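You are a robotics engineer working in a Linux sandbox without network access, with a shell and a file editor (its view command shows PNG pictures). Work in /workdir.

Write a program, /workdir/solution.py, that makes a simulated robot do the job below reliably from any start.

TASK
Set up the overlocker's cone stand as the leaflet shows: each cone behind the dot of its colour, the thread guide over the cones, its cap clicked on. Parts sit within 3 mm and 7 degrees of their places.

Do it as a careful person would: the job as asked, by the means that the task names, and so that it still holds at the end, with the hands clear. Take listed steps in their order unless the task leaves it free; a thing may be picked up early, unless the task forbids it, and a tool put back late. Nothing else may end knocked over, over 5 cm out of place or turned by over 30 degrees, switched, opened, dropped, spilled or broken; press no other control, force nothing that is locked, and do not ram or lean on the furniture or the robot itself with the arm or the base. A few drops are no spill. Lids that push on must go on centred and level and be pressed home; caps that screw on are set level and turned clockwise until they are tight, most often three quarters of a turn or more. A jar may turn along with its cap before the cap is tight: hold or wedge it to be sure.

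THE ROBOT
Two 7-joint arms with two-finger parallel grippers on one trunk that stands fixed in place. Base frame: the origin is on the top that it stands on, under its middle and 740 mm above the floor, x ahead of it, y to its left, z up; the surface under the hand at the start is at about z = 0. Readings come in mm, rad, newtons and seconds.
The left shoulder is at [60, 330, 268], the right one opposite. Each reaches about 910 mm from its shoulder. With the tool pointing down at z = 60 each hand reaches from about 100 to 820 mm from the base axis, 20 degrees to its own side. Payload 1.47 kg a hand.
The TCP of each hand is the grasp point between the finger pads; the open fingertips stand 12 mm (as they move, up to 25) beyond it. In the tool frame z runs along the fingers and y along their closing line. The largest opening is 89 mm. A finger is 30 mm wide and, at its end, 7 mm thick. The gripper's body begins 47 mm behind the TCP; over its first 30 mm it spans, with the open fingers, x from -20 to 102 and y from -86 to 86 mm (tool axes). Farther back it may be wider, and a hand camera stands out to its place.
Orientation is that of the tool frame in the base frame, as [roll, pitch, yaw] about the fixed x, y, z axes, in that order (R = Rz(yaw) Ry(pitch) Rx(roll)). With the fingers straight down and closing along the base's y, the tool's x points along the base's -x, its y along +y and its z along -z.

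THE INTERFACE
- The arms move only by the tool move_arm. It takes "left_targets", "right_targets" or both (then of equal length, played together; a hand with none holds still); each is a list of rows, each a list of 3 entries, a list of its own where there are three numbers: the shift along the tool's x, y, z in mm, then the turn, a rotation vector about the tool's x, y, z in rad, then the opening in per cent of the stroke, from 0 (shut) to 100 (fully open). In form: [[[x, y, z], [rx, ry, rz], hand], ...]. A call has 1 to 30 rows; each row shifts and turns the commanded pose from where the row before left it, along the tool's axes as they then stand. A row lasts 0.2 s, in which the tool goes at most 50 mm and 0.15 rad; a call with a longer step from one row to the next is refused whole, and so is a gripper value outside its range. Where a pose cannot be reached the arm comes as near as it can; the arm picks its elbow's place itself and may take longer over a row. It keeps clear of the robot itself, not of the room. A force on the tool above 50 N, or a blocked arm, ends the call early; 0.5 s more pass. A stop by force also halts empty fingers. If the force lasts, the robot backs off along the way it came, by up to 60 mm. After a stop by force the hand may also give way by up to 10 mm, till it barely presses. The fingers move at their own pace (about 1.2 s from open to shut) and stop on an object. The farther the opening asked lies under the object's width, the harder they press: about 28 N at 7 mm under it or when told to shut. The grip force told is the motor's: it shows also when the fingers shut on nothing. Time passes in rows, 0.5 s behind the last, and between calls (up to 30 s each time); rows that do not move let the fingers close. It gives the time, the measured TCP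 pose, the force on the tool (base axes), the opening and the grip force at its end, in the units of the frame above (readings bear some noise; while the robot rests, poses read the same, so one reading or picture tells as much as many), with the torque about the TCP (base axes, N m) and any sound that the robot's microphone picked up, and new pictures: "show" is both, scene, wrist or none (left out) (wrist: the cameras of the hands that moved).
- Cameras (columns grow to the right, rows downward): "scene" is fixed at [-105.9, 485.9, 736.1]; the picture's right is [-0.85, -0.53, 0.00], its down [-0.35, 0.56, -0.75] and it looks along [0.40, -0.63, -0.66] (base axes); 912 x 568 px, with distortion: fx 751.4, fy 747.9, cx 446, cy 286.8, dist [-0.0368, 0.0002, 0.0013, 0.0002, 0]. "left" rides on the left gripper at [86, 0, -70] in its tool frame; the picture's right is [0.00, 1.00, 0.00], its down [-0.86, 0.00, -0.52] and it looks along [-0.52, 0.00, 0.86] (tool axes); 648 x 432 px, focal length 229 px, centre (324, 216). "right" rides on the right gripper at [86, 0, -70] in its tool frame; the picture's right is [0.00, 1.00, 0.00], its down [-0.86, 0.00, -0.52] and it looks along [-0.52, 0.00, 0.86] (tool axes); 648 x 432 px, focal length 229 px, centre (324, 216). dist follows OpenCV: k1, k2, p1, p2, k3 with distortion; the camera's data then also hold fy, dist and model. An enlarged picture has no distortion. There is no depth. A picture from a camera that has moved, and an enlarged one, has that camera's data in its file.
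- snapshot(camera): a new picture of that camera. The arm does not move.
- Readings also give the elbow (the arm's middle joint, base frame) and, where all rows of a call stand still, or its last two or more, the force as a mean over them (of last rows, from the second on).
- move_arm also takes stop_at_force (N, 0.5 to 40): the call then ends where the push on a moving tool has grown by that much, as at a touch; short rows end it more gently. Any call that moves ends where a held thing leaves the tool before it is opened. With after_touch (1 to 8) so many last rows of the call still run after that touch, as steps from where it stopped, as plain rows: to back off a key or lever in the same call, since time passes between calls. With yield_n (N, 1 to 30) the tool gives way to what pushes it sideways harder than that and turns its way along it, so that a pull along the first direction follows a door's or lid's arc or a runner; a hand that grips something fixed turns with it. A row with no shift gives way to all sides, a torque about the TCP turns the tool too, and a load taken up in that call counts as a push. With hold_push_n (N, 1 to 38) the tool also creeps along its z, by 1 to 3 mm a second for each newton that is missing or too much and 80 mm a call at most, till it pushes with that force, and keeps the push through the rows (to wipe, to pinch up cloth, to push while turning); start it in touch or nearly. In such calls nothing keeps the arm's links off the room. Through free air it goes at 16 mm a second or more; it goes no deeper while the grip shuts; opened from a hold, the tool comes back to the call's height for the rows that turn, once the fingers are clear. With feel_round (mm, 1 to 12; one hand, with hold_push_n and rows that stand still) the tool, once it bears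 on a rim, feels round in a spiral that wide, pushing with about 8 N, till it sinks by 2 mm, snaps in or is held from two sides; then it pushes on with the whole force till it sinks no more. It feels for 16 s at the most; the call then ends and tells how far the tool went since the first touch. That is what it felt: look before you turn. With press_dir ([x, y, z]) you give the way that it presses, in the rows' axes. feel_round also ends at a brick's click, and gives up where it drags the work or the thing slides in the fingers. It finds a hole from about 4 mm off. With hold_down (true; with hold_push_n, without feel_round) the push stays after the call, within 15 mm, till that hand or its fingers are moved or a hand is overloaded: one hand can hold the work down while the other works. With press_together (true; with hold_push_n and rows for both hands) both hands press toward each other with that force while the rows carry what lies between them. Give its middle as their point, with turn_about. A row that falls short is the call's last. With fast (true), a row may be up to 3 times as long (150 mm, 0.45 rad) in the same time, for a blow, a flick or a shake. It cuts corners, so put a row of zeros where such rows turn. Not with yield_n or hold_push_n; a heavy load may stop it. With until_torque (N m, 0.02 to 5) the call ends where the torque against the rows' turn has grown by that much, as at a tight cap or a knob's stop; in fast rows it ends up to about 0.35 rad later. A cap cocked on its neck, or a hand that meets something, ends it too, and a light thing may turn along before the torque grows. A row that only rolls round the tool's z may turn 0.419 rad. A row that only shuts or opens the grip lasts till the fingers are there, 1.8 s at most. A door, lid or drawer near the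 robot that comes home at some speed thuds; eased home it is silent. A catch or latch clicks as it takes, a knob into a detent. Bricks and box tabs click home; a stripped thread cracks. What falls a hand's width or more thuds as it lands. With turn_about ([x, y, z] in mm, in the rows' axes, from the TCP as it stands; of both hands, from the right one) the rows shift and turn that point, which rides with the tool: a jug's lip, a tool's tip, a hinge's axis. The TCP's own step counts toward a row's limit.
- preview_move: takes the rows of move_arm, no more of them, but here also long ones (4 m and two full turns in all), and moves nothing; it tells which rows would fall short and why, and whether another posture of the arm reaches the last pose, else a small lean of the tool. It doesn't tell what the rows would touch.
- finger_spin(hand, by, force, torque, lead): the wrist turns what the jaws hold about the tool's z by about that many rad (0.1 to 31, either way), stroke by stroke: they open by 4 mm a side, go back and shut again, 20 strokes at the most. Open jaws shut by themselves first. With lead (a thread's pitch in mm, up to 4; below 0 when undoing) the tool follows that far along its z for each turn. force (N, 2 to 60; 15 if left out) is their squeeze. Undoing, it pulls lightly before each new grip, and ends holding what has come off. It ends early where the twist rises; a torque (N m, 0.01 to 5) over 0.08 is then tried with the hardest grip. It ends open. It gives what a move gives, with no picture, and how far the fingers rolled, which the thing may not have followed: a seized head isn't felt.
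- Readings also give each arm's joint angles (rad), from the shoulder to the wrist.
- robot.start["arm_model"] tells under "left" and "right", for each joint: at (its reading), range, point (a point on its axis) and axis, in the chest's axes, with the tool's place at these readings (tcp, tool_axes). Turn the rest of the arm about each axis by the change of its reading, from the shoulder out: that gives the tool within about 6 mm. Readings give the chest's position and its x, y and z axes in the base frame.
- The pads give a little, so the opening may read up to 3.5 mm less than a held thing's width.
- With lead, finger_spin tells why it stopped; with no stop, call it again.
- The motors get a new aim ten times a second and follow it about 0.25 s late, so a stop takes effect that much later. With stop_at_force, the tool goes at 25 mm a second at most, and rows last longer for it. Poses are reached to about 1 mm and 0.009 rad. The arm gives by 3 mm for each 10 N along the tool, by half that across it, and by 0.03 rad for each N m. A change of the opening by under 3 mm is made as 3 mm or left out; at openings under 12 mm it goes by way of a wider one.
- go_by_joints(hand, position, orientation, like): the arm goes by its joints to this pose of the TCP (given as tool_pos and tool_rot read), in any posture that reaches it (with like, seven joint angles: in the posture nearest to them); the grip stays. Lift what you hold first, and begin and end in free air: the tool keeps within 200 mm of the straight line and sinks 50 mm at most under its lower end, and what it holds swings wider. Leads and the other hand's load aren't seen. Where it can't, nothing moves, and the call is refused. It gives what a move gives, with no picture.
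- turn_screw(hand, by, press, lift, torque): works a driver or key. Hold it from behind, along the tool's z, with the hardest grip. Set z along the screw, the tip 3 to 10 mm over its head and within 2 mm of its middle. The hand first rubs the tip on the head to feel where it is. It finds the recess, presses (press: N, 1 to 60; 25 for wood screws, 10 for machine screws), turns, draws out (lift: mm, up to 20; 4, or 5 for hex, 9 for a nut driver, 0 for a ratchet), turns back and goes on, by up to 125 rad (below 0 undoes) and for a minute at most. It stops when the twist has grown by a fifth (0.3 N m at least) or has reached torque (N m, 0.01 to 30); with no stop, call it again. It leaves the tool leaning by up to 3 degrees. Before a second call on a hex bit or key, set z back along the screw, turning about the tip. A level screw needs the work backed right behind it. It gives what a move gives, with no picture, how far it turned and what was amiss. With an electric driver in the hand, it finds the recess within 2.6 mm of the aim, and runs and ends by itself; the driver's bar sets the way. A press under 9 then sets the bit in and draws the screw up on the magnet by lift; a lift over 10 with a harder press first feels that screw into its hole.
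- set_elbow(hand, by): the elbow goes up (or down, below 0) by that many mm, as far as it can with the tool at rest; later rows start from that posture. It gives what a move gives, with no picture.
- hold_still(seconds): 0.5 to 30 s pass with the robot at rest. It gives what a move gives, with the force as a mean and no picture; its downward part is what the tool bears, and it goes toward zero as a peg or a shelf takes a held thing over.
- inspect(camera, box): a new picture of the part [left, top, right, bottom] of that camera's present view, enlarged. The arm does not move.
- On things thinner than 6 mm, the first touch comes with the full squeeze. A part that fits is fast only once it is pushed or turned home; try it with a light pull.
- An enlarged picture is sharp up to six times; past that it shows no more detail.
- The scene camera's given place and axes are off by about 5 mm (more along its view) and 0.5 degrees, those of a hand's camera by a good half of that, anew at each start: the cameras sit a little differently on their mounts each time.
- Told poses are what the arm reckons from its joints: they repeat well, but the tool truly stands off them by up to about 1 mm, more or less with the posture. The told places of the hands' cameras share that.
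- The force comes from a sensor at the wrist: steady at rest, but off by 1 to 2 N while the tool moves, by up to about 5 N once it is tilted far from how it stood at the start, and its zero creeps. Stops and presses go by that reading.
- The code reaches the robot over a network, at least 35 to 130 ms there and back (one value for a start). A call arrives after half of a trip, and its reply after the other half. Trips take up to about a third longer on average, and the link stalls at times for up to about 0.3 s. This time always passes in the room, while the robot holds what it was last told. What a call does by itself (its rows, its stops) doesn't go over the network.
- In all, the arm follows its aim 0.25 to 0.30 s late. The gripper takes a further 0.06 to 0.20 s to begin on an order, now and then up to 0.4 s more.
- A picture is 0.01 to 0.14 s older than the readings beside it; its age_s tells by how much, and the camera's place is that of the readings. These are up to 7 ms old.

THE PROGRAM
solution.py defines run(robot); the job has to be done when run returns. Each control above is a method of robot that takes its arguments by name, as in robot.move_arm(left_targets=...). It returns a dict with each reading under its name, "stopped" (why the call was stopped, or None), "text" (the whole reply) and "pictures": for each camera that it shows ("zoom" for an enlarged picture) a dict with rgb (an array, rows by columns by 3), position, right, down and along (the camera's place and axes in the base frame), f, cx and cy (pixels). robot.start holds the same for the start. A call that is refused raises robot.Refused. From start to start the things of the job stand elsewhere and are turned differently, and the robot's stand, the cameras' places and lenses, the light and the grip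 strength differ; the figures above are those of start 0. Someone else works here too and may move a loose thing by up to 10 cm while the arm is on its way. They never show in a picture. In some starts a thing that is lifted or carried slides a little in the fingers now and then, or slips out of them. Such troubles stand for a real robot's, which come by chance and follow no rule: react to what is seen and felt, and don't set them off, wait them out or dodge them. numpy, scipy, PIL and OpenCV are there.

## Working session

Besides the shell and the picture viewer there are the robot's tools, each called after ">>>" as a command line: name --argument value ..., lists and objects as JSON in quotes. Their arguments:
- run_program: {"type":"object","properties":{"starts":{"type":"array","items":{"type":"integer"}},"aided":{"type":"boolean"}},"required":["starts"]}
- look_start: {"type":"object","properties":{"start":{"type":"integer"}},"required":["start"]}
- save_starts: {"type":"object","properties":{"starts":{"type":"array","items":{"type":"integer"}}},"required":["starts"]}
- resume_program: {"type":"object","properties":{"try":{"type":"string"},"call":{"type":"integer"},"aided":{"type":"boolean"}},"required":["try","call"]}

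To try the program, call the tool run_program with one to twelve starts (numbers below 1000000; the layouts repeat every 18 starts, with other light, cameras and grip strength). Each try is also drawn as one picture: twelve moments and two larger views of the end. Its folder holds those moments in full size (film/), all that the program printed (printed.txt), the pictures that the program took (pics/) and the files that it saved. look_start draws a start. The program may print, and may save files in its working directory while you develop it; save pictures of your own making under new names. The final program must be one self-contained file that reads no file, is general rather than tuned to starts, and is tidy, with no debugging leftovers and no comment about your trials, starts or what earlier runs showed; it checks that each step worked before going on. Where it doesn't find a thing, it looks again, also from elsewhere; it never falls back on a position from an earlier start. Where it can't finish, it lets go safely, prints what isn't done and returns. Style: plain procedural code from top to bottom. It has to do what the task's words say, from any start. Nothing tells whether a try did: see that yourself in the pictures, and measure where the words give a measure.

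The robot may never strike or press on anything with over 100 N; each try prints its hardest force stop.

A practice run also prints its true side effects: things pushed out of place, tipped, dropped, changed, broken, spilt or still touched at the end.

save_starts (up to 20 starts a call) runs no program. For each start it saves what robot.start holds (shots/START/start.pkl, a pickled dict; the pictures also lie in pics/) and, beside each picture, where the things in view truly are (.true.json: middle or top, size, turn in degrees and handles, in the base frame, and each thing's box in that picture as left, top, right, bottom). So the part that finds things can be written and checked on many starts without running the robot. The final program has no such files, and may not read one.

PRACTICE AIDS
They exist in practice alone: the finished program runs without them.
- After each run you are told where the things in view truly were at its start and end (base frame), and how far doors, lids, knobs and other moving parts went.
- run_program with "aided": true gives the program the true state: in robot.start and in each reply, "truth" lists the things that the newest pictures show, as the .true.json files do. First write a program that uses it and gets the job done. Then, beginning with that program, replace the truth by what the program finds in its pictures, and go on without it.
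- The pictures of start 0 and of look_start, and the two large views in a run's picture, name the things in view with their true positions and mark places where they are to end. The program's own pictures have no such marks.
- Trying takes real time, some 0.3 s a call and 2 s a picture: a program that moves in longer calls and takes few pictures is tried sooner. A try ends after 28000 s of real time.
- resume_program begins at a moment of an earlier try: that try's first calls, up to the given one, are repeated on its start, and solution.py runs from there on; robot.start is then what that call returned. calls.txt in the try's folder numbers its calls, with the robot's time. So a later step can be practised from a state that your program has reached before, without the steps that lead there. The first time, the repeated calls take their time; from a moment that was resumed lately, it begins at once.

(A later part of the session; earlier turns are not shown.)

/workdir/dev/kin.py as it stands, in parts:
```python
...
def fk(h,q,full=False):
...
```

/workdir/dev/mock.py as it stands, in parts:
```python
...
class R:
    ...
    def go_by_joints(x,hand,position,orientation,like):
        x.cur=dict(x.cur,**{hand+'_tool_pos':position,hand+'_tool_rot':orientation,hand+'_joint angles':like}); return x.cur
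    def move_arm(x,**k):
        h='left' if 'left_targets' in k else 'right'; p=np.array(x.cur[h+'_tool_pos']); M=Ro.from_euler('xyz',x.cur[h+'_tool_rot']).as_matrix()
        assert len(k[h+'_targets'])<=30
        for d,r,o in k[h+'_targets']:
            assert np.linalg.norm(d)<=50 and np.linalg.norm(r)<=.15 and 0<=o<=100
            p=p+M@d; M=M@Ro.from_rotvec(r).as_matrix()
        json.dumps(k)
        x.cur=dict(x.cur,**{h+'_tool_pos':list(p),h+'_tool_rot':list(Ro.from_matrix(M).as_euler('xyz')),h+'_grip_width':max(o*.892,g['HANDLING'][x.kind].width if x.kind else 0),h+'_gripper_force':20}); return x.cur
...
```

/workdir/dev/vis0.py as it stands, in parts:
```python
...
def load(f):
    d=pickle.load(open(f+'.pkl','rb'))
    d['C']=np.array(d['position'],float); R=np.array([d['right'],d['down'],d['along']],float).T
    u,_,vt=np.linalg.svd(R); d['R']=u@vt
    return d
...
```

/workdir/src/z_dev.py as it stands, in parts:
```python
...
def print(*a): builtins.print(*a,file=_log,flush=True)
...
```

```bash
cd /workdir; head -70 runs/014_start0/log.txt | cut -c1-260; echo; sed -n 25,100p runs/014_start14/log.txt | cut -c1-330
```

```text
   #1 4s l J [148.  648.1 349.6] F [-0.2 -0.1 -0.5] w 88.8 0.1  [-1.2 -0.5 -0.   2.2 -0.   1.5 -1.6]  
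   #2 8s r J [ 179.4 -690.7  339.9] F [ 0.  -0.3 -0.2] w 88.8 0.0  [-1.2 -0.3 -0.   2.1 -0.   1.4  0. ]  
new pin [182. 173.   9.] 0
new felt [  29. -429.    0.] 0
new holder [ 282. -415.    9.] 0
new cone [372.  45.   9.] 0
new pin [182. 121.   9.] 0
new felt [  38. -582.    0.] 0
new holder [ 327. -611.    9.] 0
new cone [272. 145.   9.] 0
new pin [182.  69.   9.] 0
new felt [ 235. -604.    9.] 0
new holder [ 353. -419.    9.] 0
new cone [372. 145.   9.] 0
new pin [182.  17.   9.] 0
new felt [ 282. -503.    9.] 0
new holder [ 350. -526.    9.] 0
new cone [272.  45.   9.] 0
   #6 11s r J [ 416.8 -460.3  339.8] F [ 0.  -0.1 -0.2] w 88.8 0.0  [-0.3 -0.3 -0.   2.1 -0.   1.4  0. ]  
   #10 14s r J [ 383.4 -132.1  339.6] F [ 0.  -0.1  0. ] w 88.8 0.1  [ 0.5 -0.3  0.   2.1  0.   1.4 -0. ]  
   #14 18s r J [ 148.6 -648.5  349.8] F [-0.1 -0.1 -0.5] w 88.8 0.1  [-1.3 -0.5 -0.   2.2 -0.   1.5  1.6]  
   #15 21s l J [337.7  70.5 340.3] F [-0.1  0.4 -0.3] w 88.8 0.0  [ 0.7 -0.3  0.   2.1  0.   1.4 -0. ]  
   #19 24s l J [435.2 387.5 339.5] F [ 0.1  0.1 -0.3] w 88.8 0.1  [-0.1 -0.3 -0.   2.1 -0.   1.4  0. ]  
   #23 28s l J [ 207.1 -124.1  250. ] F [ 0.   0.1 -0.2] w 88.8 0.0  [ 1.   0.   0.3  2.  -0.   1.2 -2.5]  
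   #25 29s l J [ 207.5 -124.   190. ] F [-0.2  0.4 -0.2] w 88.8 0.1  [ 1.2  0.1  0.   2.1 -0.   1.  -2.5]  
   #27 32s l J [ 207.2 -124.1  189.8] F [-0.3 -0.1 -0.1] w 88.8 0.0  [ 1.2  0.1  0.   2.1 -0.   1.  -0.9]  
   #29 34s l J [ 206.9 -124.5  250.3] F [-0.2  0.  -0.4] w 88.8 0.0  [ 1.2  0.   0.   2.  -0.   1.2  0. ]  
   #31 36s l J [ 207.2 -124.3  189.7] F [-0.3  0.4 -0.3] w 88.8 0.1  [ 1.2  0.1  0.1  2.1 -0.   1.   0.9]  
   #33 39s l J [ 207.5 -124.3  189.7] F [-0.1  0.  -0.1] w 88.8 0.1  [ 1.2  0.1  0.   2.1 -0.   1.   2.5]  
   #35 41s l J [ 246.7 -174.3  249.8] F [ 0.1  0.5 -0.3] w 88.8 0.0  [ 1.1  0.2  0.1  1.7 -0.   1.2  1.6]  
   #37 42s l m [ 246.7 -174.   299.6] F [-0.2  0.5 -0.8] w 88.8 0.2    
   #38 46s l J [148.  648.2 350.1] F [-0.2  0.4  0. ] w 88.8 0.1  [-1.3 -0.5 -0.   2.2 -0.   1.5  1.6]  
   #39 50s r J [ 206.9 -123.3  250.3] F [ 0.1  0.  -0.2] w 88.8 0.1  [ 1.  -0.8 -0.   2.6 -0.   1.3  2.6]  
   #41 51s r J [ 207.2 -124.   189.7] F [ 0.4  0.  -0.5] w 88.8 0.2  [ 0.9 -0.8  0.   2.8  0.   1.1  2.5]  
   #43 54s r J [ 207.3 -124.1  190.3] F [ 0.1  0.  -0.2] w 88.8 0.0  [ 0.9 -0.8  0.   2.8  0.   1.1  0.9]  
   #45 56s r J [ 207.2 -123.8  250.8] F [ 0.1  0.  -0.1] w 88.8 0.1  [ 0.9 -0.8  0.   2.6  0.   1.3 -0. ]  
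   #47 58s r J [ 207.3 -123.6  189.8] F [ 0.   0.  -0.1] w 88.8 0.0  [ 1.  -0.8 -0.   2.8 -0.   1.1 -0.9]  
   #49 61s r J [ 207.5 -123.9  189.7] F [ 0.   0.1 -0.2] w 88.8 0.1  [ 0.9 -0.8  0.   2.8  0.   1.1 -2.5]  
   #51 63s r J [247.3 -74.4 250. ] F [ 0.   0.  -0.2] w 88.8 0.0  [ 0.9 -0.5  0.   2.5  0.   1.2 -1.7]  
   #53 64s r m [247.  -73.7 299.9] F [ 0.   0.3 -0.5] w 88.8 0.0    
== pin 0
 take pin [182.  17.   9.] lean 0.00 right cost 12 flip True True toollean 0.00
   #54 66s r J [ 311.7 -117.1  370.1] F [ 0.2  0.1 -0.3] w 88.8 0.0  [ 0.7 -0.5  0.   2.1  0.   1.5 -1.6]  
   #55 72s r J [ 311.9 -117.1  369.6] F [ 0.2  0.2 -0.2] w 88.8 0.1  [-0.5  0.1  1.3  1.6  3.1 -1.5  1.7]  
   #56 75s r J [181.2  16.8 229.4] F [ 0.2  0.1 -0.2] w 88.8 0.0  [ 0.9  0.2  0.4  1.8  3.1 -1.1 -0.4]  
   #59 77s r m [181.1  17.2 163.6] F [ 0.3  0.  -0.2] w 29.2 0.0    
   #61 79s r m [180.9  17.  145.6] F [ 0.2  0.  -0.2] w 29.2 0.0    
   #62 82s r m [181.4  17.2  89.6] F [ 0.2  0.1 -0.1] w 29.2 0.0 [6]   
   #63 83s r m [181.5  17.   89.2] F [ 0.2 -0.2 -0.1] w 8.1 27.7    
   #64 85s r m [181.8  17.8 117.4] F [ 0.1 -0.1 -0.9] w 8.1 27.8 [12]   
   #65 87s r m [181.6  17.3 286.3] F [ 0.2 -0.2 -0.8] w 8.1 28.1    
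#66 REFUSED go_by_joints it found no way there; nothing moved {'hand': 'right', 'position': [207.0, -314.0, 285.83940189316434], 'orientation': [-3.141592653589793, 0.0, -1.5707963267948966], 'like': [0.1084167469541241, -0.6191709527888057, 0.0, 2.42481864946
pin 1: the right arm cannot go there
   #67 88s r m [181.6  17.5 285.9] F [ 0.  -0.1 -0.5] w 29.6 0.1    {'heard': 'thud'}
 take pin [182.  69.   9.] lean 0.00 right cost 7 flip True True toollean 0.00
   #68 90s r J [181.7  69.2 229.6] F [ 0.2  0.  -0.4] w 29.6 0.0  [ 1.1  0.3  0.3  1.6  3.  -1.2 -0. ]  
new pin [182.  16.   9.] 0
   #71 91s r m [181.9  69.3 163.4] F [ 0.1 -0.1 -0.1] w 29.6 0.0    
   #73 93s r m [181.7  69.1 145.1] F [ 0.2 -0.1 -0.5] w 29.6 0.1    
   #74 96s r m [181.6  69.3  89.2] F [ 0.3 -0.1 -0.3] w 29.6 0.0 [6]   
   #75 98s r m [181.6  69.4  89.3] F [ 0.4 -0.2 -0.3] w 8.1 27.9    
   #76 99s r m [181.4  68.8 117.5] F [ 0.1 -0.1 -0.9] w 8.1 27.7 [12]   
   #77 101s r m [181.3  69.3 285.7] F [ 0.1 -0.1 -0.8] w 8.1 27.5    
#78 REFUSED go_by_joints it found no way there; nothing moved {'hand': 'right', 'position': [207.0, -314.0, 285.83940189316434], 'orientation': [3.141592653589793, 0.0, 1.7453292519943293], 'like': [0.10841674695412488, -0.6191709527888057, 0.0, 2.424818649462
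pin 1: the right arm cannot go there
   #79 102s r m [181.4  69.6 285.4] F [ 0.3 -0.1 -0.5] w 29.6 0.0    {'heard': 'thud'}
 take pin [182.  16.   9.] lean 0.00 right cost 6 flip True True toollean 0.00
   #80 104s r J [181.8  15.3 229.7] F [ 0.2  0.1 -0.4] w 29.6 0.1  [ 0.8  0.2  0.5  1.8  3.  -1.1  0.6]  
new pin [183.  70.   9.] 0
   #83 106s r m [182.2  15.9 164.5] F [ 0.1  0.1 -0.4] w 29.6 0.1    

   #25 27s l J [257.2 -24.1 190.3] F [-0.1  0.1 -0.2] w 88.8 0.0  [ 1.  -0.2  0.1  2.3  0.   1.  -2.6]  {'head pan, tilt': [-0.232, 1.073]}
   #27 30s l J [257.2 -24.2 190. ] F [-0.1  0.  -0.3] w 88.8 0.0  [ 1.  -0.2  0.1  2.3  0.   1.  -0.9]  {'head pan, tilt': [-0.232, 1.073]}
   #29 32s l J [256.6 -24.1 250.6] F [ 0.2 -0.1 -0.5] w 88.8 0.0  [ 1.  -0.2  0.1  2.2  0.   1.2 -0. ]  {'head pan, tilt': [-0.232, 1.073]}
   #31 34s l J [257.3 -23.9 190.2] F [-0.1  0.1  0.1] w 88.8 0.0  [ 1.  -0.2  0.   2.3  0.   1.   0.9]  {'head pan, tilt': [-0.232, 1.073]}
   #33 36s l J [257.2 -23.7 190.2] F [ 0.1  0.1 -0.1] w 88.8 0.1  [ 1.  -0.2  0.   2.3  0.   1.   2.5]  {'head pan, tilt': [-0.232, 1.073]}
   #35 38s l J [297.5 -73.8 250.3] F [ 0.  -0.1 -0.2] w 88.8 0.1  [ 1.  -0.   0.   2.   0.   1.2  1.6]  {'head pan, tilt': [-0.232, 1.073]}
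   #37 40s l m [296.9 -73.8 299.8] F [-0.2  0.1 -0.3] w 88.8 0.0    {'head pan, tilt': [-0.232, 1.073]}
   #38 43s l J [148.  648.6 349.5] F [ 0.2  0.1 -0.2] w 88.8 0.0  [-1.3 -0.5 -0.   2.2 -0.   1.5  1.6]  {'head pan, tilt': [-0.232, 1.073]}
   #39 46s r J [256.6 -24.4 249.7] F [-0.1 -0.1  0.1] w 88.8 0.3  [ 1.  -0.4  0.   2.3  0.   1.2  2.5]  {'head pan, tilt': [-0.232, 1.073]}
   #41 48s r J [256.9 -23.8 189.6] F [-0.2  0.1  0.2] w 88.8 0.1  [ 1.  -0.3  0.   2.5  0.   1.   2.5]  {'head pan, tilt': [-0.232, 1.073]}
   #43 51s r J [257.2 -23.9 190. ] F [0.1 0.  0.1] w 88.8 0.1  [ 1.  -0.3  0.   2.5  0.   1.   0.9]  {'head pan, tilt': [-0.232, 1.073]}
   #45 53s r J [256.7 -23.8 250. ] F [-0.1  0.   0.2] w 88.8 0.1  [ 1.  -0.4  0.   2.3  0.   1.2 -0. ]  {'head pan, tilt': [-0.232, 1.073]}
   #47 55s r J [256.8 -23.9 189.7] F [0.1 0.  0.1] w 88.8 0.0  [ 1.  -0.3  0.   2.5  0.   1.  -0.9]  {'head pan, tilt': [-0.232, 1.073]}
   #49 58s r J [257.3 -24.  189.8] F [-0.1  0.2  0.1] w 88.8 0.1  [ 1.  -0.3  0.   2.5  0.   1.  -2.5]  {'head pan, tilt': [-0.232, 1.073]}
   #51 60s r J [297.3  26.6 250.4] F [-0.2  0.2  0. ] w 88.8 0.0  [ 0.9 -0.2  0.1  2.1  0.   1.1 -1.7]  {'head pan, tilt': [-0.232, 1.073]}
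   #53 61s r m [296.9  26.  299.5] F [ 0.  -0.1 -0.1] w 88.8 0.0    {'head pan, tilt': [-0.232, 1.073]}
== pin 0
 take pin [232. 117.   9.] lean 0.00 left cost 10 flip False False toollean 0.00
   #54 65s r J [ 147.6 -647.8  349.7] F [0.1 0.  0.1] w 88.8 0.1  [-1.2 -0.5 -0.   2.2 -0.   1.5 -1.5]  {'head pan, tilt': [-0.232, 1.073]}
   #55 68s l J [231.9 116.9 230.5] F [ 0.1  0.3 -0.1] w 88.8 0.0  [ 0.8 -0.7  0.   2.6  0.   1.2  2.1]  {'head pan, tilt': [-0.232, 1.073]}
new thick mast [407.  65.   9.] 0
   #58 70s l m [231.6 117.9 164.2] F [0.  0.1 0.1] w 29.7 0.1    {'head pan, tilt': [-0.232, 1.073]}
   #60 71s l m [232.4 117.4 145.4] F [0.1 0.  0.1] w 29.7 0.0    {'head pan, tilt': [-0.232, 1.073]}
   #61 74s l m [231.9 117.2  89.3] F [0.1 0.1 0.1] w 29.7 0.1 [6]   {'head pan, tilt': [-0.232, 1.073]}
   #62 75s l m [232.  117.2  89.2] F [0.1 0.1 0.1] w 8.1 26.1    {'head pan, tilt': [-0.232, 1.073]}
   #63 77s l m [232.3 117.  117.8] F [ 0.2  0.  -0.6] w 8.1 25.8 [12]   {'head pan, tilt': [-0.232, 1.073]}
   #64 79s l m [232.1 117.3 310. ] F [ 0.1  0.  -0.3] w 8.1 26.1    {'head pan, tilt': [-0.232, 1.073]}
   #65 81s l J [ 256.9 -214.6  310. ] F [-0.1 -0.1 -0.9] w 8.1 26.2  [ 1.2  0.4  0.   1.3 -0.   1.4  1.9]  {'head pan, tilt': [-0.232, 1.073]}
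   #66 82s l m [ 257.4 -214.5  142.5] F [ 0.1 -0.2 -0.1] w 8.1 25.9    {'head pan, tilt': [-0.232, 1.073]}
  seat truth [('pin', [258.0, -214.0, 62.0], 0)]
  grip truth [(array([ 0.9, -0. , -0.3]), 0)]
   #69 84s l m [ 256.7 -213.8  118.1] F [ 0.2  0.1 -0.4] w 8.1 25.8    {'head pan, tilt': [-0.232, 1.073]}
   #70 86s l m [ 256.9 -214.1  106.3] F [-0.3 -0.1 -0.1] w 8.1 26.4 [5]   {'head pan, tilt': [-0.232, 1.073]}
   #71 87s l m [ 256.8 -213.4   99.7] F [ 0.1  0.  -0.1] w 8.1 25.9 [5]   {'head pan, tilt': [-0.232, 1.073]}
   #72 89s l m [ 257.  -214.4   93.1] F [-0.9  1.7  3.5] w 8.1 25.7 [5]   {'head pan, tilt': [-0.232, 1.073]}
   #73 90s l m [ 256.9 -214.3   93. ] F [ 0.1  0.1 -0.1] w 29.7 0.1    {'head pan, tilt': [-0.232, 1.073]}
   #74 92s l m [ 256.8 -213.7  177.7] F [ 0.1  0.1 -0.1] w 29.7 0.0    {'head pan, tilt': [-0.232, 1.073]}
  sits truth [(array([0., 0., 0.]), 0)]
   #76 93s l m [ 257.  -213.6  253.5] F [ 0.2  0.2 -0.1] w 29.7 0.1    {'head pan, tilt': [-0.232, 1.073]}
== pin 1
 take pin [232. 169.   9.] lean 0.00 left cost 9 flip False False toollean 0.00
   #77 97s l J [232.  168.8 253.9] F [0. 0. 0.] w 29.7 0.0  [ 0.7 -0.9  0.   2.7  0.   1.4  2.1]  {'head pan, tilt': [-0.232, 1.073]}
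   #80 98s l m [232.  168.2 163.8] F [0.  0.1 0.2] w 29.7 0.1    {'head pan, tilt': [-0.232, 1.073]}
   #82 99s l m [232.6 168.6 146.1] F [ 0.1  0.2 -0.1] w 29.7 0.1    {'head pan, tilt': [-0.232, 1.073]}
   #83 102s l m [232.4 168.8  90. ] F [ 0.2  0.2 -0.1] w 29.7 0.1 [6]   {'head pan, tilt': [-0.232, 1.073]}
   #84 104s l m [232.3 168.9  89.9] F [-0.1  0.1 -0.1] w 8.1 25.8    {'head pan, tilt': [-0.232, 1.073]}
   #85 106s l m [232.  168.7 117.9] F [ 0.1  0.  -0.5] w 8.1 26.2 [12]   {'head pan, tilt': [-0.232, 1.073]}
   #86 107s l m [231.8 168.5 309.7] F [ 0.1 -0.3 -0.4] w 8.1 25.9    {'head pan, tilt': [-0.232, 1.073]}
   #87 110s l J [ 256.8 -137.2  310. ] F [ 0.2  0.2 -0.4] w 8.1 26.3  [ 1.1  0.1  0.1  1.7 -0.   1.4  2.2]  {'head pan, tilt': [-0.232, 1.073]}
   #88 112s l m [ 256.8 -138.3  142.6] F [ 0.3  0.1 -0.5] w 8.1 26.3    {'head pan, tilt': [-0.232, 1.073]}
  seat truth [('pin', [258.0, -138.0, 62.0], 0)]
  grip truth [(array([ 0.8,  0.8, -0.2]), 0)]
   #91 113s l m [ 257.4 -137.9  118.5] F [ 0.1  0.1 -0.4] w 8.1 25.7    {'head pan, tilt': [-0.232, 1.073]}
   #92 116s l m [ 256.4 -138.4  106.8] F [-0.2 -0.2 -0.4] w 8.1 25.2 [5]   {'head pan, tilt': [-0.232, 1.073]}
   #93 117s l m [ 256.9 -137.9   99.5] F [-0.8 -0.4 -0.5] w 8.1 25.9 [5]   {'head pan, tilt': [-0.232, 1.073]}
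   #94 118s l m [ 256.7 -138.4   93.7] F [-0.7  0.1  0.4] w 8.1 26.1 [5]  stopped in row 5 (left hand): touch; the c {'head pan, tilt': [-0.232, 1.073], 'stopped in row 5 (left hand)': "the force on the tool changed by as much as was asked; the commanded pose now lies on the row's line, as far along as the tool got"}
   #95 120s l m [ 256.9 -138.2   93.6] F [ 0.1  0.2 -0.2] w 29.7 0.0    {'head pan, tilt': [-0.232, 1.073]}
   #96 121s l m [ 257.2 -138.3  178. ] F [ 0.4  0.3 -0.1] w 29.7 0.1    {'head pan, tilt': [-0.232, 1.073]}
  sits truth [(array([0., 0., 0.]), 0)]
   #98 122s l m [ 257.2 -138.   253.7] F [ 0.2  0.2 -0.6] w 29.7 0.1    {'head pan, tilt': [-0.232, 1.073]}
== pin 2
 take pin [232. 221.   9.] lean 0.00 right cost 12 flip False False toollean 0.00
   #99 126s l J [147.9 647.8 350.2] F [ 0.1  0.2 -0.3] w 29.7 0.1  [-1.3 -0.5 -0.   2.2 -0.   1.5  1.6]  {'head pan, tilt': [-0.232, 1.073]}
#100 REFUSED go_by_joints it found no way there; nothing moved {'hand': 'right', 'position': [232.0, 221.00000000000003, 254.0], 'orientation': [3.141592653589793, 0.0, 1.2217304763960302], 'like': [1.2682215038833267, 0.35395778420088986, 0.0, 1.5069819397496889, 5.939721375696437e-18, 1.2806529296392146, 0.04649102748729665]}
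pin 3: the right arm cannot go there
 take pin [232. 221.   9.] lean 0.00 right cost 6 flip False False toollean 0.00
#101 REFUSED go_by_joints it found no way there; nothing moved {'hand': 'right', 'position': [232.0, 221.00000000000003, 254.0], 'orientation': [3.141592653589793, 0.0, 1.2217304763960302], 'like': [1.2682215038833267, 0.35395778420088986, 0.0, 1.5069819397496889, 5.939721375696437e-18, 1.2806529296392146, 0.04649102748729665]}
pin 3: the right arm cannot go there
 take pin [232. 221.   9.] lean 0.00 right cost 6 flip False False toollean 0.00
#102 REFUSED go_by_joints it found no way there; nothing moved {'hand': 'right', 'position': [232.0, 221.00000000000003, 254.0], 'orientation': [3.141592653589793, 0.0, 1.2217304763960302], 'like': [1.2682215038833267, 0.35395778420088986, 0.0, 1.5069819397496889, 5.939721375696437e-18, 1.2806529296392146, 0.04649102748729665]}
pin 3: the right arm cannot go there
 take pin [232. 221.   9.] lean 0.00 right cost 6 flip False False toollean 0.00
#103 REFUSED go_by_joints it found no way there; nothing moved {'hand': 'right', 'position': [232.0, 221.00000000000003, 254.0], 'orientation': [3.141592653589793, 0.0, 1.2217304763960302], 'like': [1.2682215038833267, 0.35395778420088986, 0.0, 1.5069819397496889, 5.939721375696437e-18, 1.2806529296392146, 0.04649102748729665]}
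pin 3: the right arm cannot go there
 take pin [232. 221.   9.] lean 0.00 right cost 6 flip False False toollean 0.00
#104 REFUSED go_by_joints it found no way there; nothing moved {'hand': 'right', 'position': [232.0, 221.00000000000003, 254.0], 'orientation': [3.141592653589793, 0.0, 1.2217304763960302], 'like': [1.2682215038833267, 0.35395778420088986, 0.0, 1.5069819397496889, 5.939721375696437e-18, 1.2806529296392146, 0.04649102748729665]}
```

```bash
cd /workdir; grep -h REFUSED runs/014_start{0,7,11}/log.txt | python3 -c "
import sys,re
for l in sys.stdin:
    d=eval(l[l.index('{'):]); print(d['hand'],[round(v) for v in d['position']],[round(v,2) for v in d['orientation']],[round(v,2) for v in d['like']])
" | sort | uniq -c; grep -rh "fall short\|falls short" runs/00[2-9]*/printed.txt runs/01[0-3]*/printed.txt runs/0*/log.txt 2>/dev/null | cut -c1-500 | sort | uniq | head -20; ls runs/014_start0 | head -20
```

```text
     14 left [257, -14, 310] [3.14, 0.0, 3.14] [1.05, 0.24, 0.0, 1.5, 2.85, -1.4, 1.05]
      1 right [207, -314, 286] [-3.14, 0.0, -1.57] [0.11, -0.62, 0.0, 2.42, 2.85, -1.34, -1.46]
      9 right [207, -314, 286] [3.14, 0.0, 1.75] [0.11, -0.62, 0.0, 2.42, 2.85, -1.34, 1.5]
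      7 right [257, -314, 286] [3.14, 0.0, -1.75] [0.08, -0.44, 0.0, 2.3, 2.85, -1.28, -1.32]
      3 right [257, -314, 286] [3.14, 0.0, 1.92] [0.08, -0.44, 0.0, 2.3, 2.85, -1.28, 1.3]
felt -1.2 0 right hand would fall short: row 2, 3 (row 2: the arm would meet the robot's body; short by 45.0 mm and 0.0 rad; no clear posture reaches the last pose from here)
felt -1.2 0.1 right hand would fall short: row 2, 3 (row 2: the arm would meet the robot's body; short by 35.0 mm and 0.0 rad; no clear posture reaches the last pose from here)
felt -1.2 0.2 right hand would fall short: row 2, 3 (row 2: the arm would meet the robot's body; short by 26.0 mm and 0.0 rad; no clear posture reaches the last pose from here)
felt -1.2 0.3 right hand would fall short: row 2, 3 (row 2: the arm would meet the robot's body; short by 21.0 mm and 0.0 rad; no clear posture reaches the last pose from here)
felt -1.57 0 right hand would fall short: row 2, 3 (row 2: the arm would meet the robot's body; short by 50.0 mm and 0.0 rad; no clear posture reaches the last pose from here)
felt -1.57 0.1 right hand would fall short: row 2, 3 (row 2: the arm would meet the robot's body; short by 41.0 mm and 0.0 rad; no clear posture reaches the last pose from here)
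felt -1.57 0.2 right hand would fall short: row 2, 3 (row 2: the arm would meet the robot's body; short by 33.0 mm and 0.0 rad; no clear posture reaches the last pose from here)
felt -1.57 0.3 right hand would fall short: row 2, 3 (row 2: the arm would meet the robot's body; short by 22.0 mm and 0.0 rad; no clear posture reaches the last pose from here)
felt -1.9 0 right hand would fall short: row 3, 4 (row 3: the arm would meet the robot's body; short by 79.0 mm and 0.0 rad; no clear posture reaches the last pose from here)
felt -1.9 0.2 right hand would fall short: row 3, 4 (row 3: the arm would meet the robot's body; short by 52.0 mm and 0.0 rad; no clear posture reaches the last pose from here; it does with the tool turned by [0.489, -0.175, 0.0] rad about the base axes)
felt -1.9 0.4 right hand would fall short: row 3, 4 (row 3: the arm would meet the robot's body; short by 33.0 mm and 0.0 rad; no clear posture reaches the last pose from here; it does with the tool turned by [0.244, -0.087, 0.0] rad about the base axes)
felt -2.0 0 right hand would fall short: row 2, 3 (row 2: the arm would meet the robot's body; short by 40.0 mm and 0.0 rad; no clear posture reaches the last pose from here)
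felt -2.0 0.1 right hand would fall short: row 2, 3 (row 2: the arm would meet the robot's body; short by 31.0 mm and 0.0 rad; no clear posture reaches the last pose from here)
felt -2.0 0.2 right hand would fall short: row 2, 3 (row 2: the arm would meet the robot's body; short by 22.0 mm and 0.0 rad; no clear posture reaches the last pose from here)
felt -2.0 0.3 right hand would fall short: row 2, 3 (row 2: the arm would meet the robot's body; short by 15.0 mm and 0.0 rad; no clear posture reaches the last pose from here)
felt -2.4 0 right hand would fall short: row 2, 3 (row 2: the arm would meet the robot's body; short by 14.0 mm and 0.0 rad; no clear posture reaches the last pose from here; it does
felt -2.4 0.1 right hand would fall short: row 2, 3 (row 2: the arm would meet the robot's body; short by 5.0 mm and 0.0 rad; no clear posture reaches the last pose from here)
felt -2.4 0.2 right hand would fall short: row 2, 3 (row 2: the arm would meet the robot's body; short by 5.0 mm and 0.0 rad; no clear posture reaches the last pose from here; it does 
felt -2.4 0.3 right hand would fall short: row 2, 3 (row 2: the arm would meet the robot's body; short by 5.0 mm and 0.0 rad; no clear posture reaches the last pose from here; it does 
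felt -2.7 0 right hand would fall short: row 2, 3 (row 2: the arm would meet the robot's body; short by 25.0 mm and 0.0 rad; no clear posture reaches the last pose from here; it does
calls.txt
film
film.png
log.txt
p000.png
p001.png
p002.png
p003.png
p004.png
p005.png
p006.png
p007.png
p008.png
p009.png
p010.png
p011.png
p012.png
p013.png
p014.png
p015.png
```

```bash
cd /workdir; cat dev/kin.py; python3 -c "
import pickle
s=pickle.load(open('shots/0/start.pkl','rb'))
import pprint; pprint.pprint(s['arm_model']['right'],width=200)
"; grep -h " J " runs/01[34]*/log.txt | awk '{print}' | grep -E "\] +\[|\[ *-?[0-9.]+ +-?[0-9.]+ +-?[0-9.]+ +-?[0-9.]+ +-?[23]\.[0-9]* +-" | sed 's/F \[.*w//' | cut -c1-130 | awk '!s[$5$6$7]++' | head -60
```

```text
import numpy as np,pickle
from scipy.spatial.transform import Rotation as Ro
s=pickle.load(open('/workdir/shots/0/start.pkl','rb'))
def fk(h,q,full=False):
    m=s['arm_model'][h]
    R=np.eye(3);t=np.zeros(3);pts=[];axs=[]
    for i in range(7):
        p=R@np.array(m['point'][i])+t;a=R@np.array(m['axis'][i]);a/=np.linalg.norm(a)
        pts.append(p+[0,0,268]);axs.append(a)
        Q=Ro.from_rotvec(a*(q[i]-m['at'][i])).as_matrix()
        R=Q@R;t=Q@(t-p)+p
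    out=R@np.array(m['tcp'])+t+[0,0,268],R@np.array(m['tool_axes']).T
    return out+(np.array(pts),np.array(axs)) if full else out
if __name__=='__main__':
    np.set_printoptions(precision=2,suppress=True)
    for h in('left','right'):
        p,R,pts,axs=fk(h,np.zeros(7),True); print(h,p,R,pts,axs,sep='\n')
{'at': [0.64071, -0.11118, -0.13142, 2.06455, -0.01693, 1.18578, -2.62602],
 'axis': [[0.0, 0.0, 1.0], [-0.5977, 0.8017, 0.0], [-0.0889, -0.0663, 0.9938], [-0.4882, 0.8726, 0.0145], [0.8067, 0.4575, -0.3741], [-0.4937, 0.8696, -0.0011], [0.002, -0.0002, -1.0]],
 'point': [[60.0, -330.0, 0.0], [60.0, -330.0, 0.0], [33.9, -349.4, 291.2], [79.5, -324.0, 297.0], [381.6, -154.1, 240.7], [381.6, -154.1, 240.7], [447.9, -116.6, 143.8]],
 'range': [[-3.05433, 3.05433], [-2.02458, 2.05949], [-3.05433, 3.05433], [-0.05236, 3.15905], [-3.05433, 3.05433], [-1.65806, 3.10669], [-3.05433, 3.05433]],
 'slides': [False, False, False, False, False, False, False],
 'tcp': [448.2, -116.6, -6.0],
 'tool_axes': [[-1.0, -0.0009, -0.002], [-0.0009, 1.0, -0.0002], [0.002, -0.0002, -1.0]]}
   #55 72s r J [ 311.9 -117.1  369.6]  88.8 0.1  [-0.5  0.1  1.3  1.6  3.1 -1.5  1.7]  
   #56 75s r J [181.2  16.8 229.4]  88.8 0.0  [ 0.9  0.2  0.4  1.8  3.1 -1.1 -0.4]  
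   #68 90s r J [181.7  69.2 229.6]  29.6 0.0  [ 1.1  0.3  0.3  1.6  3.  -1.2 -0. ]  
   #80 104s r J [181.8  15.3 229.7]  29.6 0.1  [ 0.8  0.2  0.5  1.8  3.  -1.1  0.6]  
   #86 109s r J [182.4  15.9 229.6]  29.6 0.0  [ 0.8  0.2  0.5  1.8  3.1 -1.1  0.1]  
   #98 123s r J [183.3  70.  229.7]  29.6 0.0  [ 1.1  0.3  0.3  1.6  3.  -1.2 -0. ]  
   #110 137s r J [182.   18.1 230.3]  29.6 0.0  [ 0.8  0.2  0.5  1.8  3.  -1.1  0.6]  
   #116 141s r J [182.7  18.  230.4]  29.6 0.1  [ 0.8  0.2  0.5  1.8  3.  -1.1  0.1]  
   #128 155s r J [182.6  69.  229.9]  29.6 0.1  [ 1.1  0.3  0.3  1.6  3.  -1.2 -0. ]  
   #140 168s r J [182.3  15.7 230.1]  29.6 0.1  [ 0.8  0.2  0.5  1.8  3.1 -1.1  0.6]  
   #146 173s r J [182.2  16.2 230.4]  29.6 0.0  [ 0.8  0.2  0.5  1.8  3.1 -1.1  0.1]  
   #158 186s r J [182.1  68.4 230.1]  29.6 0.1  [ 1.1  0.3  0.3  1.6  3.  -1.2 -0. ]  
   #170 201s r J [182.3  17.4 230.4]  29.6 0.2  [ 0.8  0.2  0.5  1.8  3.  -1.1  0.6]  
   #176 205s r J [182.2  18.  230.4]  29.6 0.0  [ 0.8  0.2  0.5  1.8  3.  -1.1  0.1]  
   #188 219s r J [182.   69.7 229.8]  29.6 0.1  [ 1.1  0.3  0.3  1.6  3.  -1.2 -0. ]  
   #200 236s r J [ 148.7 -648.3  350.3]  29.6 0.0  [-2.7  0.1  1.4  1.7  3.1 -1.5 -1.5]  
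   #56 71s l J [389.2 305.2 370.6]  88.8 0.0  [-1.1  0.1  1.3  1.6  3.1 -1.5 -1.5]  
   #57 76s l J [232.  317.2 253.9]  88.8 0.1  [ 0.3 -0.5 -0.2  2.4  3.1 -1.2  2. ]  
   #69 90s l J [232.1 368.7 253.6]  29.7 0.0  [ 0.  -0.5 -0.2  2.4  3.1 -1.2  1.8]  
   #81 104s l J [232.1 317.1 254.1]  29.7 0.0  [ 0.3 -0.5 -0.2  2.4  3.1 -1.2  1.3]  
   #93 117s l J [232.2 369.3 254.2]  29.7 0.0  [ 0.  -0.5 -0.2  2.4  3.1 -1.2  1.5]  
   #105 131s l J [233.1 317.1 253.7]  29.7 0.1  [ 0.3 -0.5 -0.1  2.4  3.1 -1.2  1.3]  
   #117 145s l J [230.8 368.1 254.3]  29.7 0.1  [ 0.  -0.5 -0.2  2.4  3.1 -1.2  1.5]  
   #129 159s l J [231.9 316.6 254.4]  29.7 0.1  [ 0.3 -0.5 -0.1  2.4  3.1 -1.2  1.3]  
   #141 173s l J [232.2 370.3 253.7]  29.7 0.0  [ 0.  -0.5 -0.2  2.4  3.1 -1.2  1.5]  
   #153 187s l J [232.7 317.  254. ]  29.7 0.0  [ 0.3 -0.5 -0.1  2.4  3.1 -1.2  1.2]  
   #165 200s l J [232.3 369.3 253.7]  29.7 0.0  [ 0.  -0.5 -0.2  2.4  3.1 -1.2  1.5]  
   #177 214s l J [231.5 316.6 253.5]  29.7 0.0  [ 0.3 -0.5 -0.1  2.5  3.1 -1.2  1.3]  
   #189 228s l J [231.5 369.6 253.9]  29.7 0.0  [ 0.  -0.5 -0.2  2.4  3.1 -1.2  1.5]  
   #201 242s l J [232.2 317.2 254.1]  29.7 0.2  [ 0.3 -0.5 -0.1  2.4  3.1 -1.2  1.2]  
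   #213 256s l J [232.3 369.4 253.8]  29.7 0.1  [ 0.  -0.5 -0.2  2.4  3.1 -1.2  1.5]  
   #225 272s l J [148.1 648.1 350.1]  29.7 0.0  [-2.7  0.1  1.5  1.7  3.1 -1.5  1.7]  
   #55 63s r J [ 312.2 -117.3  369.8]  88.7 0.1  [-0.5  0.1  1.3  1.6  3.1 -1.5  1.7]  
   #56 66s r J [232.2  16.4 229.6]  88.7 0.0  [ 0.8  0.2  0.3  1.7  3.1 -1.2 -0.6]  
   #68 79s r J [231.9  69.5 229.8]  29.6 0.1  [ 1.   0.4  0.2  1.5  3.  -1.2 -0.2]  
   #80 91s r J [232.9  16.  230.2]  29.6 0.0  [ 0.8  0.2  0.3  1.7  3.1 -1.2  0.5]  
   #86 95s r J [233.3  15.8 230. ]  29.6 0.0  [ 0.8  0.2  0.4  1.7  3.1 -1.2 -0. ]  
   #98 107s r J [232.2  69.6 230.1]  29.9 0.1  [ 1.   0.4  0.2  1.5  3.  -1.2 -0.1]  
   #110 120s r J [231.8  16.9 229.9]  29.9 0.1  [ 0.8  0.2  0.4  1.8  3.1 -1.2  0.5]  
   #116 123s r J [231.9  16.9 229.9]  29.9 0.1  [ 0.8  0.2  0.4  1.8  3.  -1.2 -0. ]  
   #128 136s r J [232.8  70.2 229.5]  29.6 0.1  [ 1.   0.4  0.2  1.5  3.1 -1.2 -0.2]  
   #140 148s r J [230.6  17.  230. ]  29.6 0.0  [ 0.8  0.2  0.3  1.8  3.1 -1.2  0.5]  
   #146 152s r J [231.1  16.8 230.4]  29.6 0.1  [ 0.8  0.2  0.4  1.7  3.1 -1.2 -0. ]  
   #158 164s r J [231.5  68.7 229.8]  29.9 0.1  [ 1.   0.4  0.2  1.5  3.  -1.2 -0.1]  
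   #170 177s r J [231.4  18.  229.8]  29.6 0.2  [ 0.8  0.2  0.3  1.7  3.1 -1.2  0.5]  
   #176 180s r J [232.2  18.3 230.3]  29.6 0.1  [ 0.8  0.2  0.4  1.7  3.1 -1.2 -0. ]  
   #188 192s r J [232.9  68.5 230.1]  29.9 0.0  [ 1.   0.4  0.2  1.5  3.  -1.2 -0.1]  
   #200 207s r J [ 147.6 -647.8  350.1]  29.6 0.2  [ 0.5 -0.3 -1.4  1.7  2.8 -1.5 -1.2]  
```

```bash
cd /workdir; cat > tmp/ik1.py <<'E'
import sys; sys.path.insert(0,'dev')
from kin import *
from scipy.optimize import least_squares
np.set_printoptions(precision=2,suppress=True,linewidth=200)
def ik(h,pos,rpy,like):
    R0=Ro.from_euler('xyz',rpy).as_matrix(); rg=np.array(s['arm_model'][h]['range'])
    def f(q):
        p,R=fk(h,q); return np.r_[p-pos,200*Ro.from_matrix(R0.T@R).as_rotvec(),0.3*(q-like)]
    r=least_squares(f,like,bounds=(rg[:,0],rg[:,1])); return r.x,np.abs(r.fun[:6]).max()
for h,p0,r0,l0,p1,r1,l1 in [('left',[232,317,310],[3.14,0,-0.9],[0.3,-0.5,-0.1,2.4,3.0,-1.2,1.2],[257,-14,310],[3.14,0,3.14],[1.05,0.24,0,1.5,2.85,-1.4,1.05]),
  ('right',[182,69,286],[3.14,0,1.2],[1.1,0.3,0.3,1.6,3.,-1.2,0],[207,-314,286],[3.14,0,1.75],[0.11,-0.62,0,2.42,2.85,-1.34,1.5]),
  ('right',[232,69,286],[3.14,0,1.2],[1.1,0.3,0.3,1.6,3.,-1.2,0],[257,-314,286],[3.14,0,1.92],[0.08,-0.44,0,2.3,2.85,-1.28,1.3])]:
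    p,R=fk(h,l0); r0=Ro.from_matrix(R).as_euler('xyz'); r0[:2]=3.1416,0
    a,e=ik(h,np.array(p0),r0,np.array(l0)); b,e2=ik(h,np.array(p1),r1,np.array(l1)); print(a,e,b,e2)
    for t in np.linspace(0,1,6): print('   ',fk(h,a+(b-a)*t)[0])
E
python3 tmp/ik1.py; sed -n 60,70p runs/014_start0/calls.txt | cut -c1-300
```

```text
[ 0.37 -0.54 -0.17  2.3   3.05 -1.38  1.18] 0.0001413636726767042 [ 0.78  0.26  0.34  1.5   3.05 -1.4   1.13] 0.0007669554772976841
    [232. 317. 310.]
    [267.51 269.74 325.99]
    [291.1  207.21 333.03]
    [298.23 134.84 331.5 ]
    [286.71  59.02 323.04]
    [257. -14. 310.]
[ 1.05  0.33  0.3   1.46  3.04 -1.36 -0.07] 0.00014187465986849608 [ 0.39 -0.63 -0.14  2.43  3.05 -1.34  1.68] 0.0003010901655297342
    [182.  69. 286.]
    [238.9  -10.83 305.81]
    [269.12 -99.65 317.63]
    [ 270.95 -186.78  318.99]
    [ 247.68 -261.19  308.42]
    [ 207. -314.  286.]
[ 0.97  0.4   0.28  1.37  3.03 -1.39 -0.18] 0.00021839666814992207 [ 0.38 -0.45 -0.19  2.3   3.05 -1.29  1.45] 0.0004953322873596787
    [232.  69. 286.]
    [283.44  -8.87 301.11]
    [311.95 -95.17 310.57]
    [ 315.21 -181.03  312.09]
    [ 294.99 -256.81  304.04]
    [ 257. -314.  286.]
60 77.4 s inspect
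61 78.6 s move_arm
62 81.7 s move_arm
63 83.2 s move_arm
64 85.2 s move_arm
65 86.7 s move_arm
66 88.1 s move_arm
67 89.8 s go_by_joints
68 89.9 s snapshot
69 90.1 s preview_move
70 91.4 s move_arm
```

```bash
cd /workdir; cat > solution.py <<'E'
import numpy as np
from scipy.spatial.transform import Rotation as Ro
from scipy.optimize import least_squares
import pickle
np.set_printoptions(precision=2,suppress=True,linewidth=200)
def run(robot):
    log=open('log.txt','w')
    def P(*a): print(*a,file=log,flush=True)
    s=pickle.load(open('/workdir/shots/0/start.pkl','rb')) if 'arm_model' not in robot.start else robot.start
    def fk(h,q):
        m=s['arm_model'][h]; R=np.eye(3);t=np.zeros(3)
        for i in range(7):
            p=R@np.array(m['point'][i])+t;a=R@np.array(m['axis'][i]);a/=np.linalg.norm(a)
            Q=Ro.from_rotvec(a*(q[i]-m['at'][i])).as_matrix(); R=Q@R;t=Q@(t-p)+p
        return R@np.array(m['tcp'])+t+[0,0,268],R@np.array(m['tool_axes']).T
    def ik(h,pos,rpy,like,top):
        R0=Ro.from_euler('xyz',rpy).as_matrix(); rg=np.array(s['arm_model'][h]['range']); rg[4,1]=top
        def f(q):
            p,R=fk(h,q); return np.r_[p-pos,200*Ro.from_matrix(R0.T@R).as_rotvec(),0.3*(q-like)]
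        return least_squares(f,like,bounds=(rg[:,0],rg[:,1])).x
    def J(tag,pos,rpy,like):
        try:
            r=robot.go_by_joints(hand='right',position=list(map(float,pos)),orientation=list(map(float,rpy)),**({'like':list(map(float,like))} if like is not None else {}))
            P(tag,'ok',r['time'],np.array(like),'->',np.array(r['right_joint angles']),r['stopped']); return True
        except robot.Refused as e: P(tag,'REFUSED',np.array(like),e); return False
    P(robot.start['right_joint angles'],robot.start['right_tool_pos'],robot.start['right_tool_rot'])
    p0,r0,q0=robot.start['right_tool_pos'],robot.start['right_tool_rot'],robot.start['right_joint angles']
    def back(): J(' back',p0,r0,ik('right',np.array(p0),r0,np.array(q0[:4]+[2.85]+q0[5:]),2.9))
    for pos,yaw,like in (([207,-314,286],-1.57,[0.11,-0.62,0,2.42,2.85,-1.34,-1.46]),([257,-314,286],1.92,[0.08,-0.44,0,2.3,2.85,-1.28,1.3]),([257,-314,286],0.1,[0.08,-0.44,0,2.3,2.85,-1.28,3.0]),([207,-238,286],-1.,[0.56,-0.5,0,2.35,2.85,-1.3,-1.56]),([207,-86,286],-1.,[1.03,-0.1,0,2.1,2.85,-1.3,-1.1])):
        rpy=[np.pi,0,yaw]; like=np.array(like); P('goal',pos,yaw)
        if J('plain',pos,rpy,like): back()
        for top in (3.0,2.9):
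            if J('exact %.2f'%top,pos,rpy,ik('right',np.array(pos),rpy,like,top)): back()
        if J('lower',np.array(pos)-[0,0,40],rpy,like): back()
E
echo ok
```

```text
ok
```

>>> resume_program --try "014_start0" --call 65 --aided true

```text
start 0: the program ran to its end; ended at 90 s after 20 calls; force stops 0; side effects: cs pin3 is still touched; picture: runs/015_start0/film.png
truly, at the start (base frame, mm): spool pin middle [182.0, 173.0, 59.0], turned -90.0 degrees; felt cushion middle [29.0, -429.0, 5.0], turned -20.0 degrees; cone holder middle [282.0, -415.0, 28.0], turned -90.0 degrees; yellow overlock cone middle [372.0, 45.0, 65.0], turned -90.0 degrees; spool pin middle [182.0, 121.0, 59.0], turned -90.0 degrees; felt cushion middle [38.0, -582.0, 5.0], turned 135.0 degrees; cone holder middle [327.0, -611.0, 28.0], turned -95.0 degrees; green overlock cone middle [272.0, 145.0, 65.0], turned -90.0 degrees; spool pin middle [182.0, 69.0, 59.0], turned -90.0 degrees; felt cushion middle [235.0, -604.0, 14.0], turned -71.0 degrees; cone holder middle [353.0, -419.0, 28.0], turned -76.0 degrees; blue overlock cone middle [372.0, 145.0, 65.0], turned -90.0 degrees; spool pin middle [182.0, 17.0, 59.0], turned -90.0 degrees; felt cushion middle [282.0, -503.0, 14.0], turned -90.0 degrees; cone holder middle [350.0, -526.0, 28.0], turned -109.0 degrees; red overlock cone middle [272.0, 45.0, 65.0], turned -90.0 degrees
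truly, at the end (base frame, mm): felt cushion middle [29.0, -429.0, 5.0], turned -20.0 degrees; yellow overlock cone middle [372.0, 45.0, 65.0], turned -90.0 degrees; spool pin middle [182.0, 121.0, 59.0], turned -90.0 degrees; felt cushion middle [38.0, -582.0, 5.0], turned 135.0 degrees; green overlock cone middle [272.0, 145.0, 65.0], turned -90.0 degrees; spool pin middle [182.0, 69.0, 59.0], turned -90.0 degrees; blue overlock cone middle [372.0, 145.0, 65.0], turned -90.0 degrees; spool pin middle [182.0, 17.0, 256.0], turned -90.0 degrees; red overlock cone middle [272.0, 45.0, 65.0], turned -90.0 degrees; thick mast middle [357.0, -35.0, 92.0], turned -90.0 degrees; thread guide middle [364.0, -200.0, 28.0], turned -90.0 degrees; cone stand base middle [216.0, -200.0, 29.0], turned -90.0 degrees; cone stand kit board middle [282.0, -200.0, 20.0], turned -90.0 degrees
```

```bash
cd /workdir; cat runs/015_start0/log.txt
```

```text
[0.787, 0.159, 0.515, 1.703, 3.058, -1.3, -0.426] [181.7, 17.2, 286.3] [-3.14, -0.002, -1.398]
goal [207, -314, 286] -1.57
plain REFUSED [ 0.11 -0.62  0.    2.42  2.85 -1.34 -1.46] it found no way there; nothing moved
exact 3.00 REFUSED [ 0.56 -0.65 -0.23  2.43  3.   -1.35 -1.16] it found no way there; nothing moved
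exact 2.90 REFUSED [ 0.87 -0.71 -0.37  2.44  2.9  -1.39 -0.94] it found no way there; nothing moved
lower REFUSED [ 0.11 -0.62  0.    2.42  2.85 -1.34 -1.46] it found no way there; nothing moved
goal [257, -314, 286] 1.92
plain REFUSED [ 0.08 -0.44  0.    2.3   2.85 -1.28  1.3 ] it found no way there; nothing moved
exact 3.00 REFUSED [ 0.55 -0.47 -0.3   2.3   3.   -1.3   1.54] it found no way there; nothing moved
exact 2.90 REFUSED [ 0.85 -0.53 -0.47  2.31  2.9  -1.32  1.71] it found no way there; nothing moved
lower REFUSED [ 0.08 -0.44  0.    2.3   2.85 -1.28  1.3 ] it found no way there; nothing moved
goal [257, -314, 286] 0.1
plain REFUSED [ 0.08 -0.44  0.    2.3   2.85 -1.28  3.  ] it found no way there; nothing moved
exact 3.00 REFUSED [ 0.37 -0.46 -0.28  2.3   3.   -1.28  3.05] it found no way there; nothing moved
exact 2.90 REFUSED [ 0.57 -0.51 -0.44  2.31  2.9  -1.29  3.05] it found no way there; nothing moved
lower REFUSED [ 0.08 -0.44  0.    2.3   2.85 -1.28  3.  ] it found no way there; nothing moved
goal [207, -238, 286] -1.0
plain REFUSED [ 0.56 -0.5   0.    2.35  2.85 -1.3  -1.56] it found no way there; nothing moved
exact 3.00 REFUSED [ 1.01 -0.56 -0.26  2.37  3.   -1.32 -1.32] it found no way there; nothing moved
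exact 2.90 REFUSED [ 1.3  -0.62 -0.42  2.37  2.9  -1.35 -1.13] it found no way there; nothing moved
lower REFUSED [ 0.56 -0.5   0.    2.35  2.85 -1.3  -1.56] it found no way there; nothing moved
goal [207, -86, 286] -1.0
plain REFUSED [ 1.03 -0.1   0.    2.1   2.85 -1.3  -1.1 ] it found no way there; nothing moved
exact 3.00 REFUSED [ 1.9  -0.2  -0.74  2.03  3.   -1.26 -0.93] it found no way there; nothing moved
exact 2.90 REFUSED [ 2.2  -0.29 -0.95  2.04  2.9  -1.28 -0.8 ] it found no way there; nothing moved
lower REFUSED [ 1.03 -0.1   0.    2.1   2.85 -1.3  -1.1 ] it found no way there; nothing moved
```

```bash
cd /workdir; python3 - <<'E'
s=open('solution.py').read()
i=s.index("    for pos,yaw,like in")
s=s[:i]+'''    pos,rpy,like=[207,-314,286],[np.pi,0,-1.57],np.array([0.11,-0.62,0,2.42,2.85,-1.34,-1.46])
    def M(tag,rows):
        r=robot.move_arm(right_targets=rows); P(tag,r['right_joint angles'],r['right_tool_pos'],r['right_grip_width'])
    J('same',p0,r0,np.array(q0))
    M('zero',[[[0,0,0],[0,0,0],0]]); J('plain',pos,rpy,like)
    M('up',[[[0,0,-10],[0,0,0],0]]); J('plain',pos,rpy,like)
    r=robot.set_elbow(hand='right',by=-20); P('elbow',r['right_joint angles'],r['text'][:200]); J('plain',pos,rpy,like)
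    J('none',pos,rpy,None)
    M('tilt',[[[0,0,0],[0.1,0,0],0]]); J('plain',pos,rpy,like)
    M('tilt',[[[0,0,0],[-0.1,0,0],0]]*2); J('plain',pos,rpy,like)
'''
open('solution.py','w').write(s)
E
```

```text
(no output)
```

>>> resume_program --try "014_start0" --call 65 --aided true

```text
start 0: the program ran to its end; ended at 94 s after 12 calls; force stops 0; side effects: cs pin3 is still touched; picture: runs/016_start0/film.png
truly, at the start (base frame, mm): spool pin middle [182.0, 173.0, 59.0], turned -90.0 degrees; felt cushion middle [29.0, -429.0, 5.0], turned -20.0 degrees; cone holder middle [282.0, -415.0, 28.0], turned -90.0 degrees; yellow overlock cone middle [372.0, 45.0, 65.0], turned -90.0 degrees; spool pin middle [182.0, 121.0, 59.0], turned -90.0 degrees; felt cushion middle [38.0, -582.0, 5.0], turned 135.0 degrees; cone holder middle [327.0, -611.0, 28.0], turned -95.0 degrees; green overlock cone middle [272.0, 145.0, 65.0], turned -90.0 degrees; spool pin middle [182.0, 69.0, 59.0], turned -90.0 degrees; felt cushion middle [235.0, -604.0, 14.0], turned -71.0 degrees; cone holder middle [353.0, -419.0, 28.0], turned -76.0 degrees; blue overlock cone middle [372.0, 145.0, 65.0], turned -90.0 degrees; spool pin middle [182.0, 17.0, 59.0], turned -90.0 degrees; felt cushion middle [282.0, -503.0, 14.0], turned -90.0 degrees; cone holder middle [350.0, -526.0, 28.0], turned -109.0 degrees; red overlock cone middle [272.0, 45.0, 65.0], turned -90.0 degrees
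truly, at the end (base frame, mm): spool pin middle [182.0, 173.0, 59.0], turned -90.0 degrees; felt cushion middle [29.0, -429.0, 5.0], turned -20.0 degrees; yellow overlock cone middle [372.0, 45.0, 65.0], turned -90.0 degrees; spool pin middle [182.0, 121.0, 59.0], turned -90.0 degrees; felt cushion middle [38.0, -582.0, 5.0], turned 135.0 degrees; green overlock cone middle [272.0, 145.0, 65.0], turned -90.0 degrees; spool pin middle [182.0, 69.0, 59.0], turned -90.0 degrees; blue overlock cone middle [372.0, 145.0, 65.0], turned -90.0 degrees; spool pin middle [178.0, 17.0, 266.0], turned -90.0 degrees; red overlock cone middle [272.0, 45.0, 65.0], turned -90.0 degrees; thick mast middle [357.0, -35.0, 92.0], turned -90.0 degrees; thread guide middle [364.0, -200.0, 28.0], turned -90.0 degrees; cone stand base middle [216.0, -200.0, 29.0], turned -90.0 degrees; cone stand kit board middle [282.0, -200.0, 20.0], turned -90.0 degrees
```

```bash
cd /workdir; cat runs/016_start0/log.txt
```

```text
[0.787, 0.159, 0.515, 1.703, 3.058, -1.3, -0.426] [181.7, 17.2, 286.3] [-3.14, -0.002, -1.398]
same ok 87.6 [ 0.79  0.16  0.52  1.7   3.06 -1.3  -0.43] -> [ 0.79  0.16  0.52  1.71  3.06 -1.3  -0.43] None
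zero [0.787, 0.161, 0.515, 1.703, 3.058, -1.3, -0.426] [181.9, 17.4, 285.5] 8.1
plain REFUSED [ 0.11 -0.62  0.    2.42  2.85 -1.34 -1.46] it found no way there; nothing moved
up [0.785, 0.159, 0.517, 1.676, 3.06, -1.33, -0.428] [181.7, 17.3, 296.3] 8.1
plain REFUSED [ 0.11 -0.62  0.    2.42  2.85 -1.34 -1.46] it found no way there; nothing moved
elbow [0.171, 0.412, 1.426, 1.7, 2.724, -1.395, -0.084] time: 91.4
left_tool_pos: [148.2, 647.9, 349.7]
left_tool_rot: [-3.138, 0.0, 2.87]
left_contact_force: [-0.3, 0.2, 0.2]
left_wrist_torque: [-0.03, -0.05, 0.0]
left_grip_width: 88.8
left_gripper_force:
plain REFUSED [ 0.11 -0.62  0.    2.42  2.85 -1.34 -1.46] it found no way there; nothing moved
none REFUSED None it found no way there; nothing moved
tilt [0.168, 0.34, 1.431, 1.745, 2.693, -1.356, -0.054] [181.4, 17.5, 295.3] 8.1
plain REFUSED [ 0.11 -0.62  0.    2.42  2.85 -1.34 -1.46] it found no way there; nothing moved
tilt [0.183, 0.485, 1.41, 1.655, 2.758, -1.433, -0.106] [181.1, 17.6, 295.7] 8.1
plain REFUSED [ 0.11 -0.62  0.    2.42  2.85 -1.34 -1.46] it found no way there; nothing moved
```

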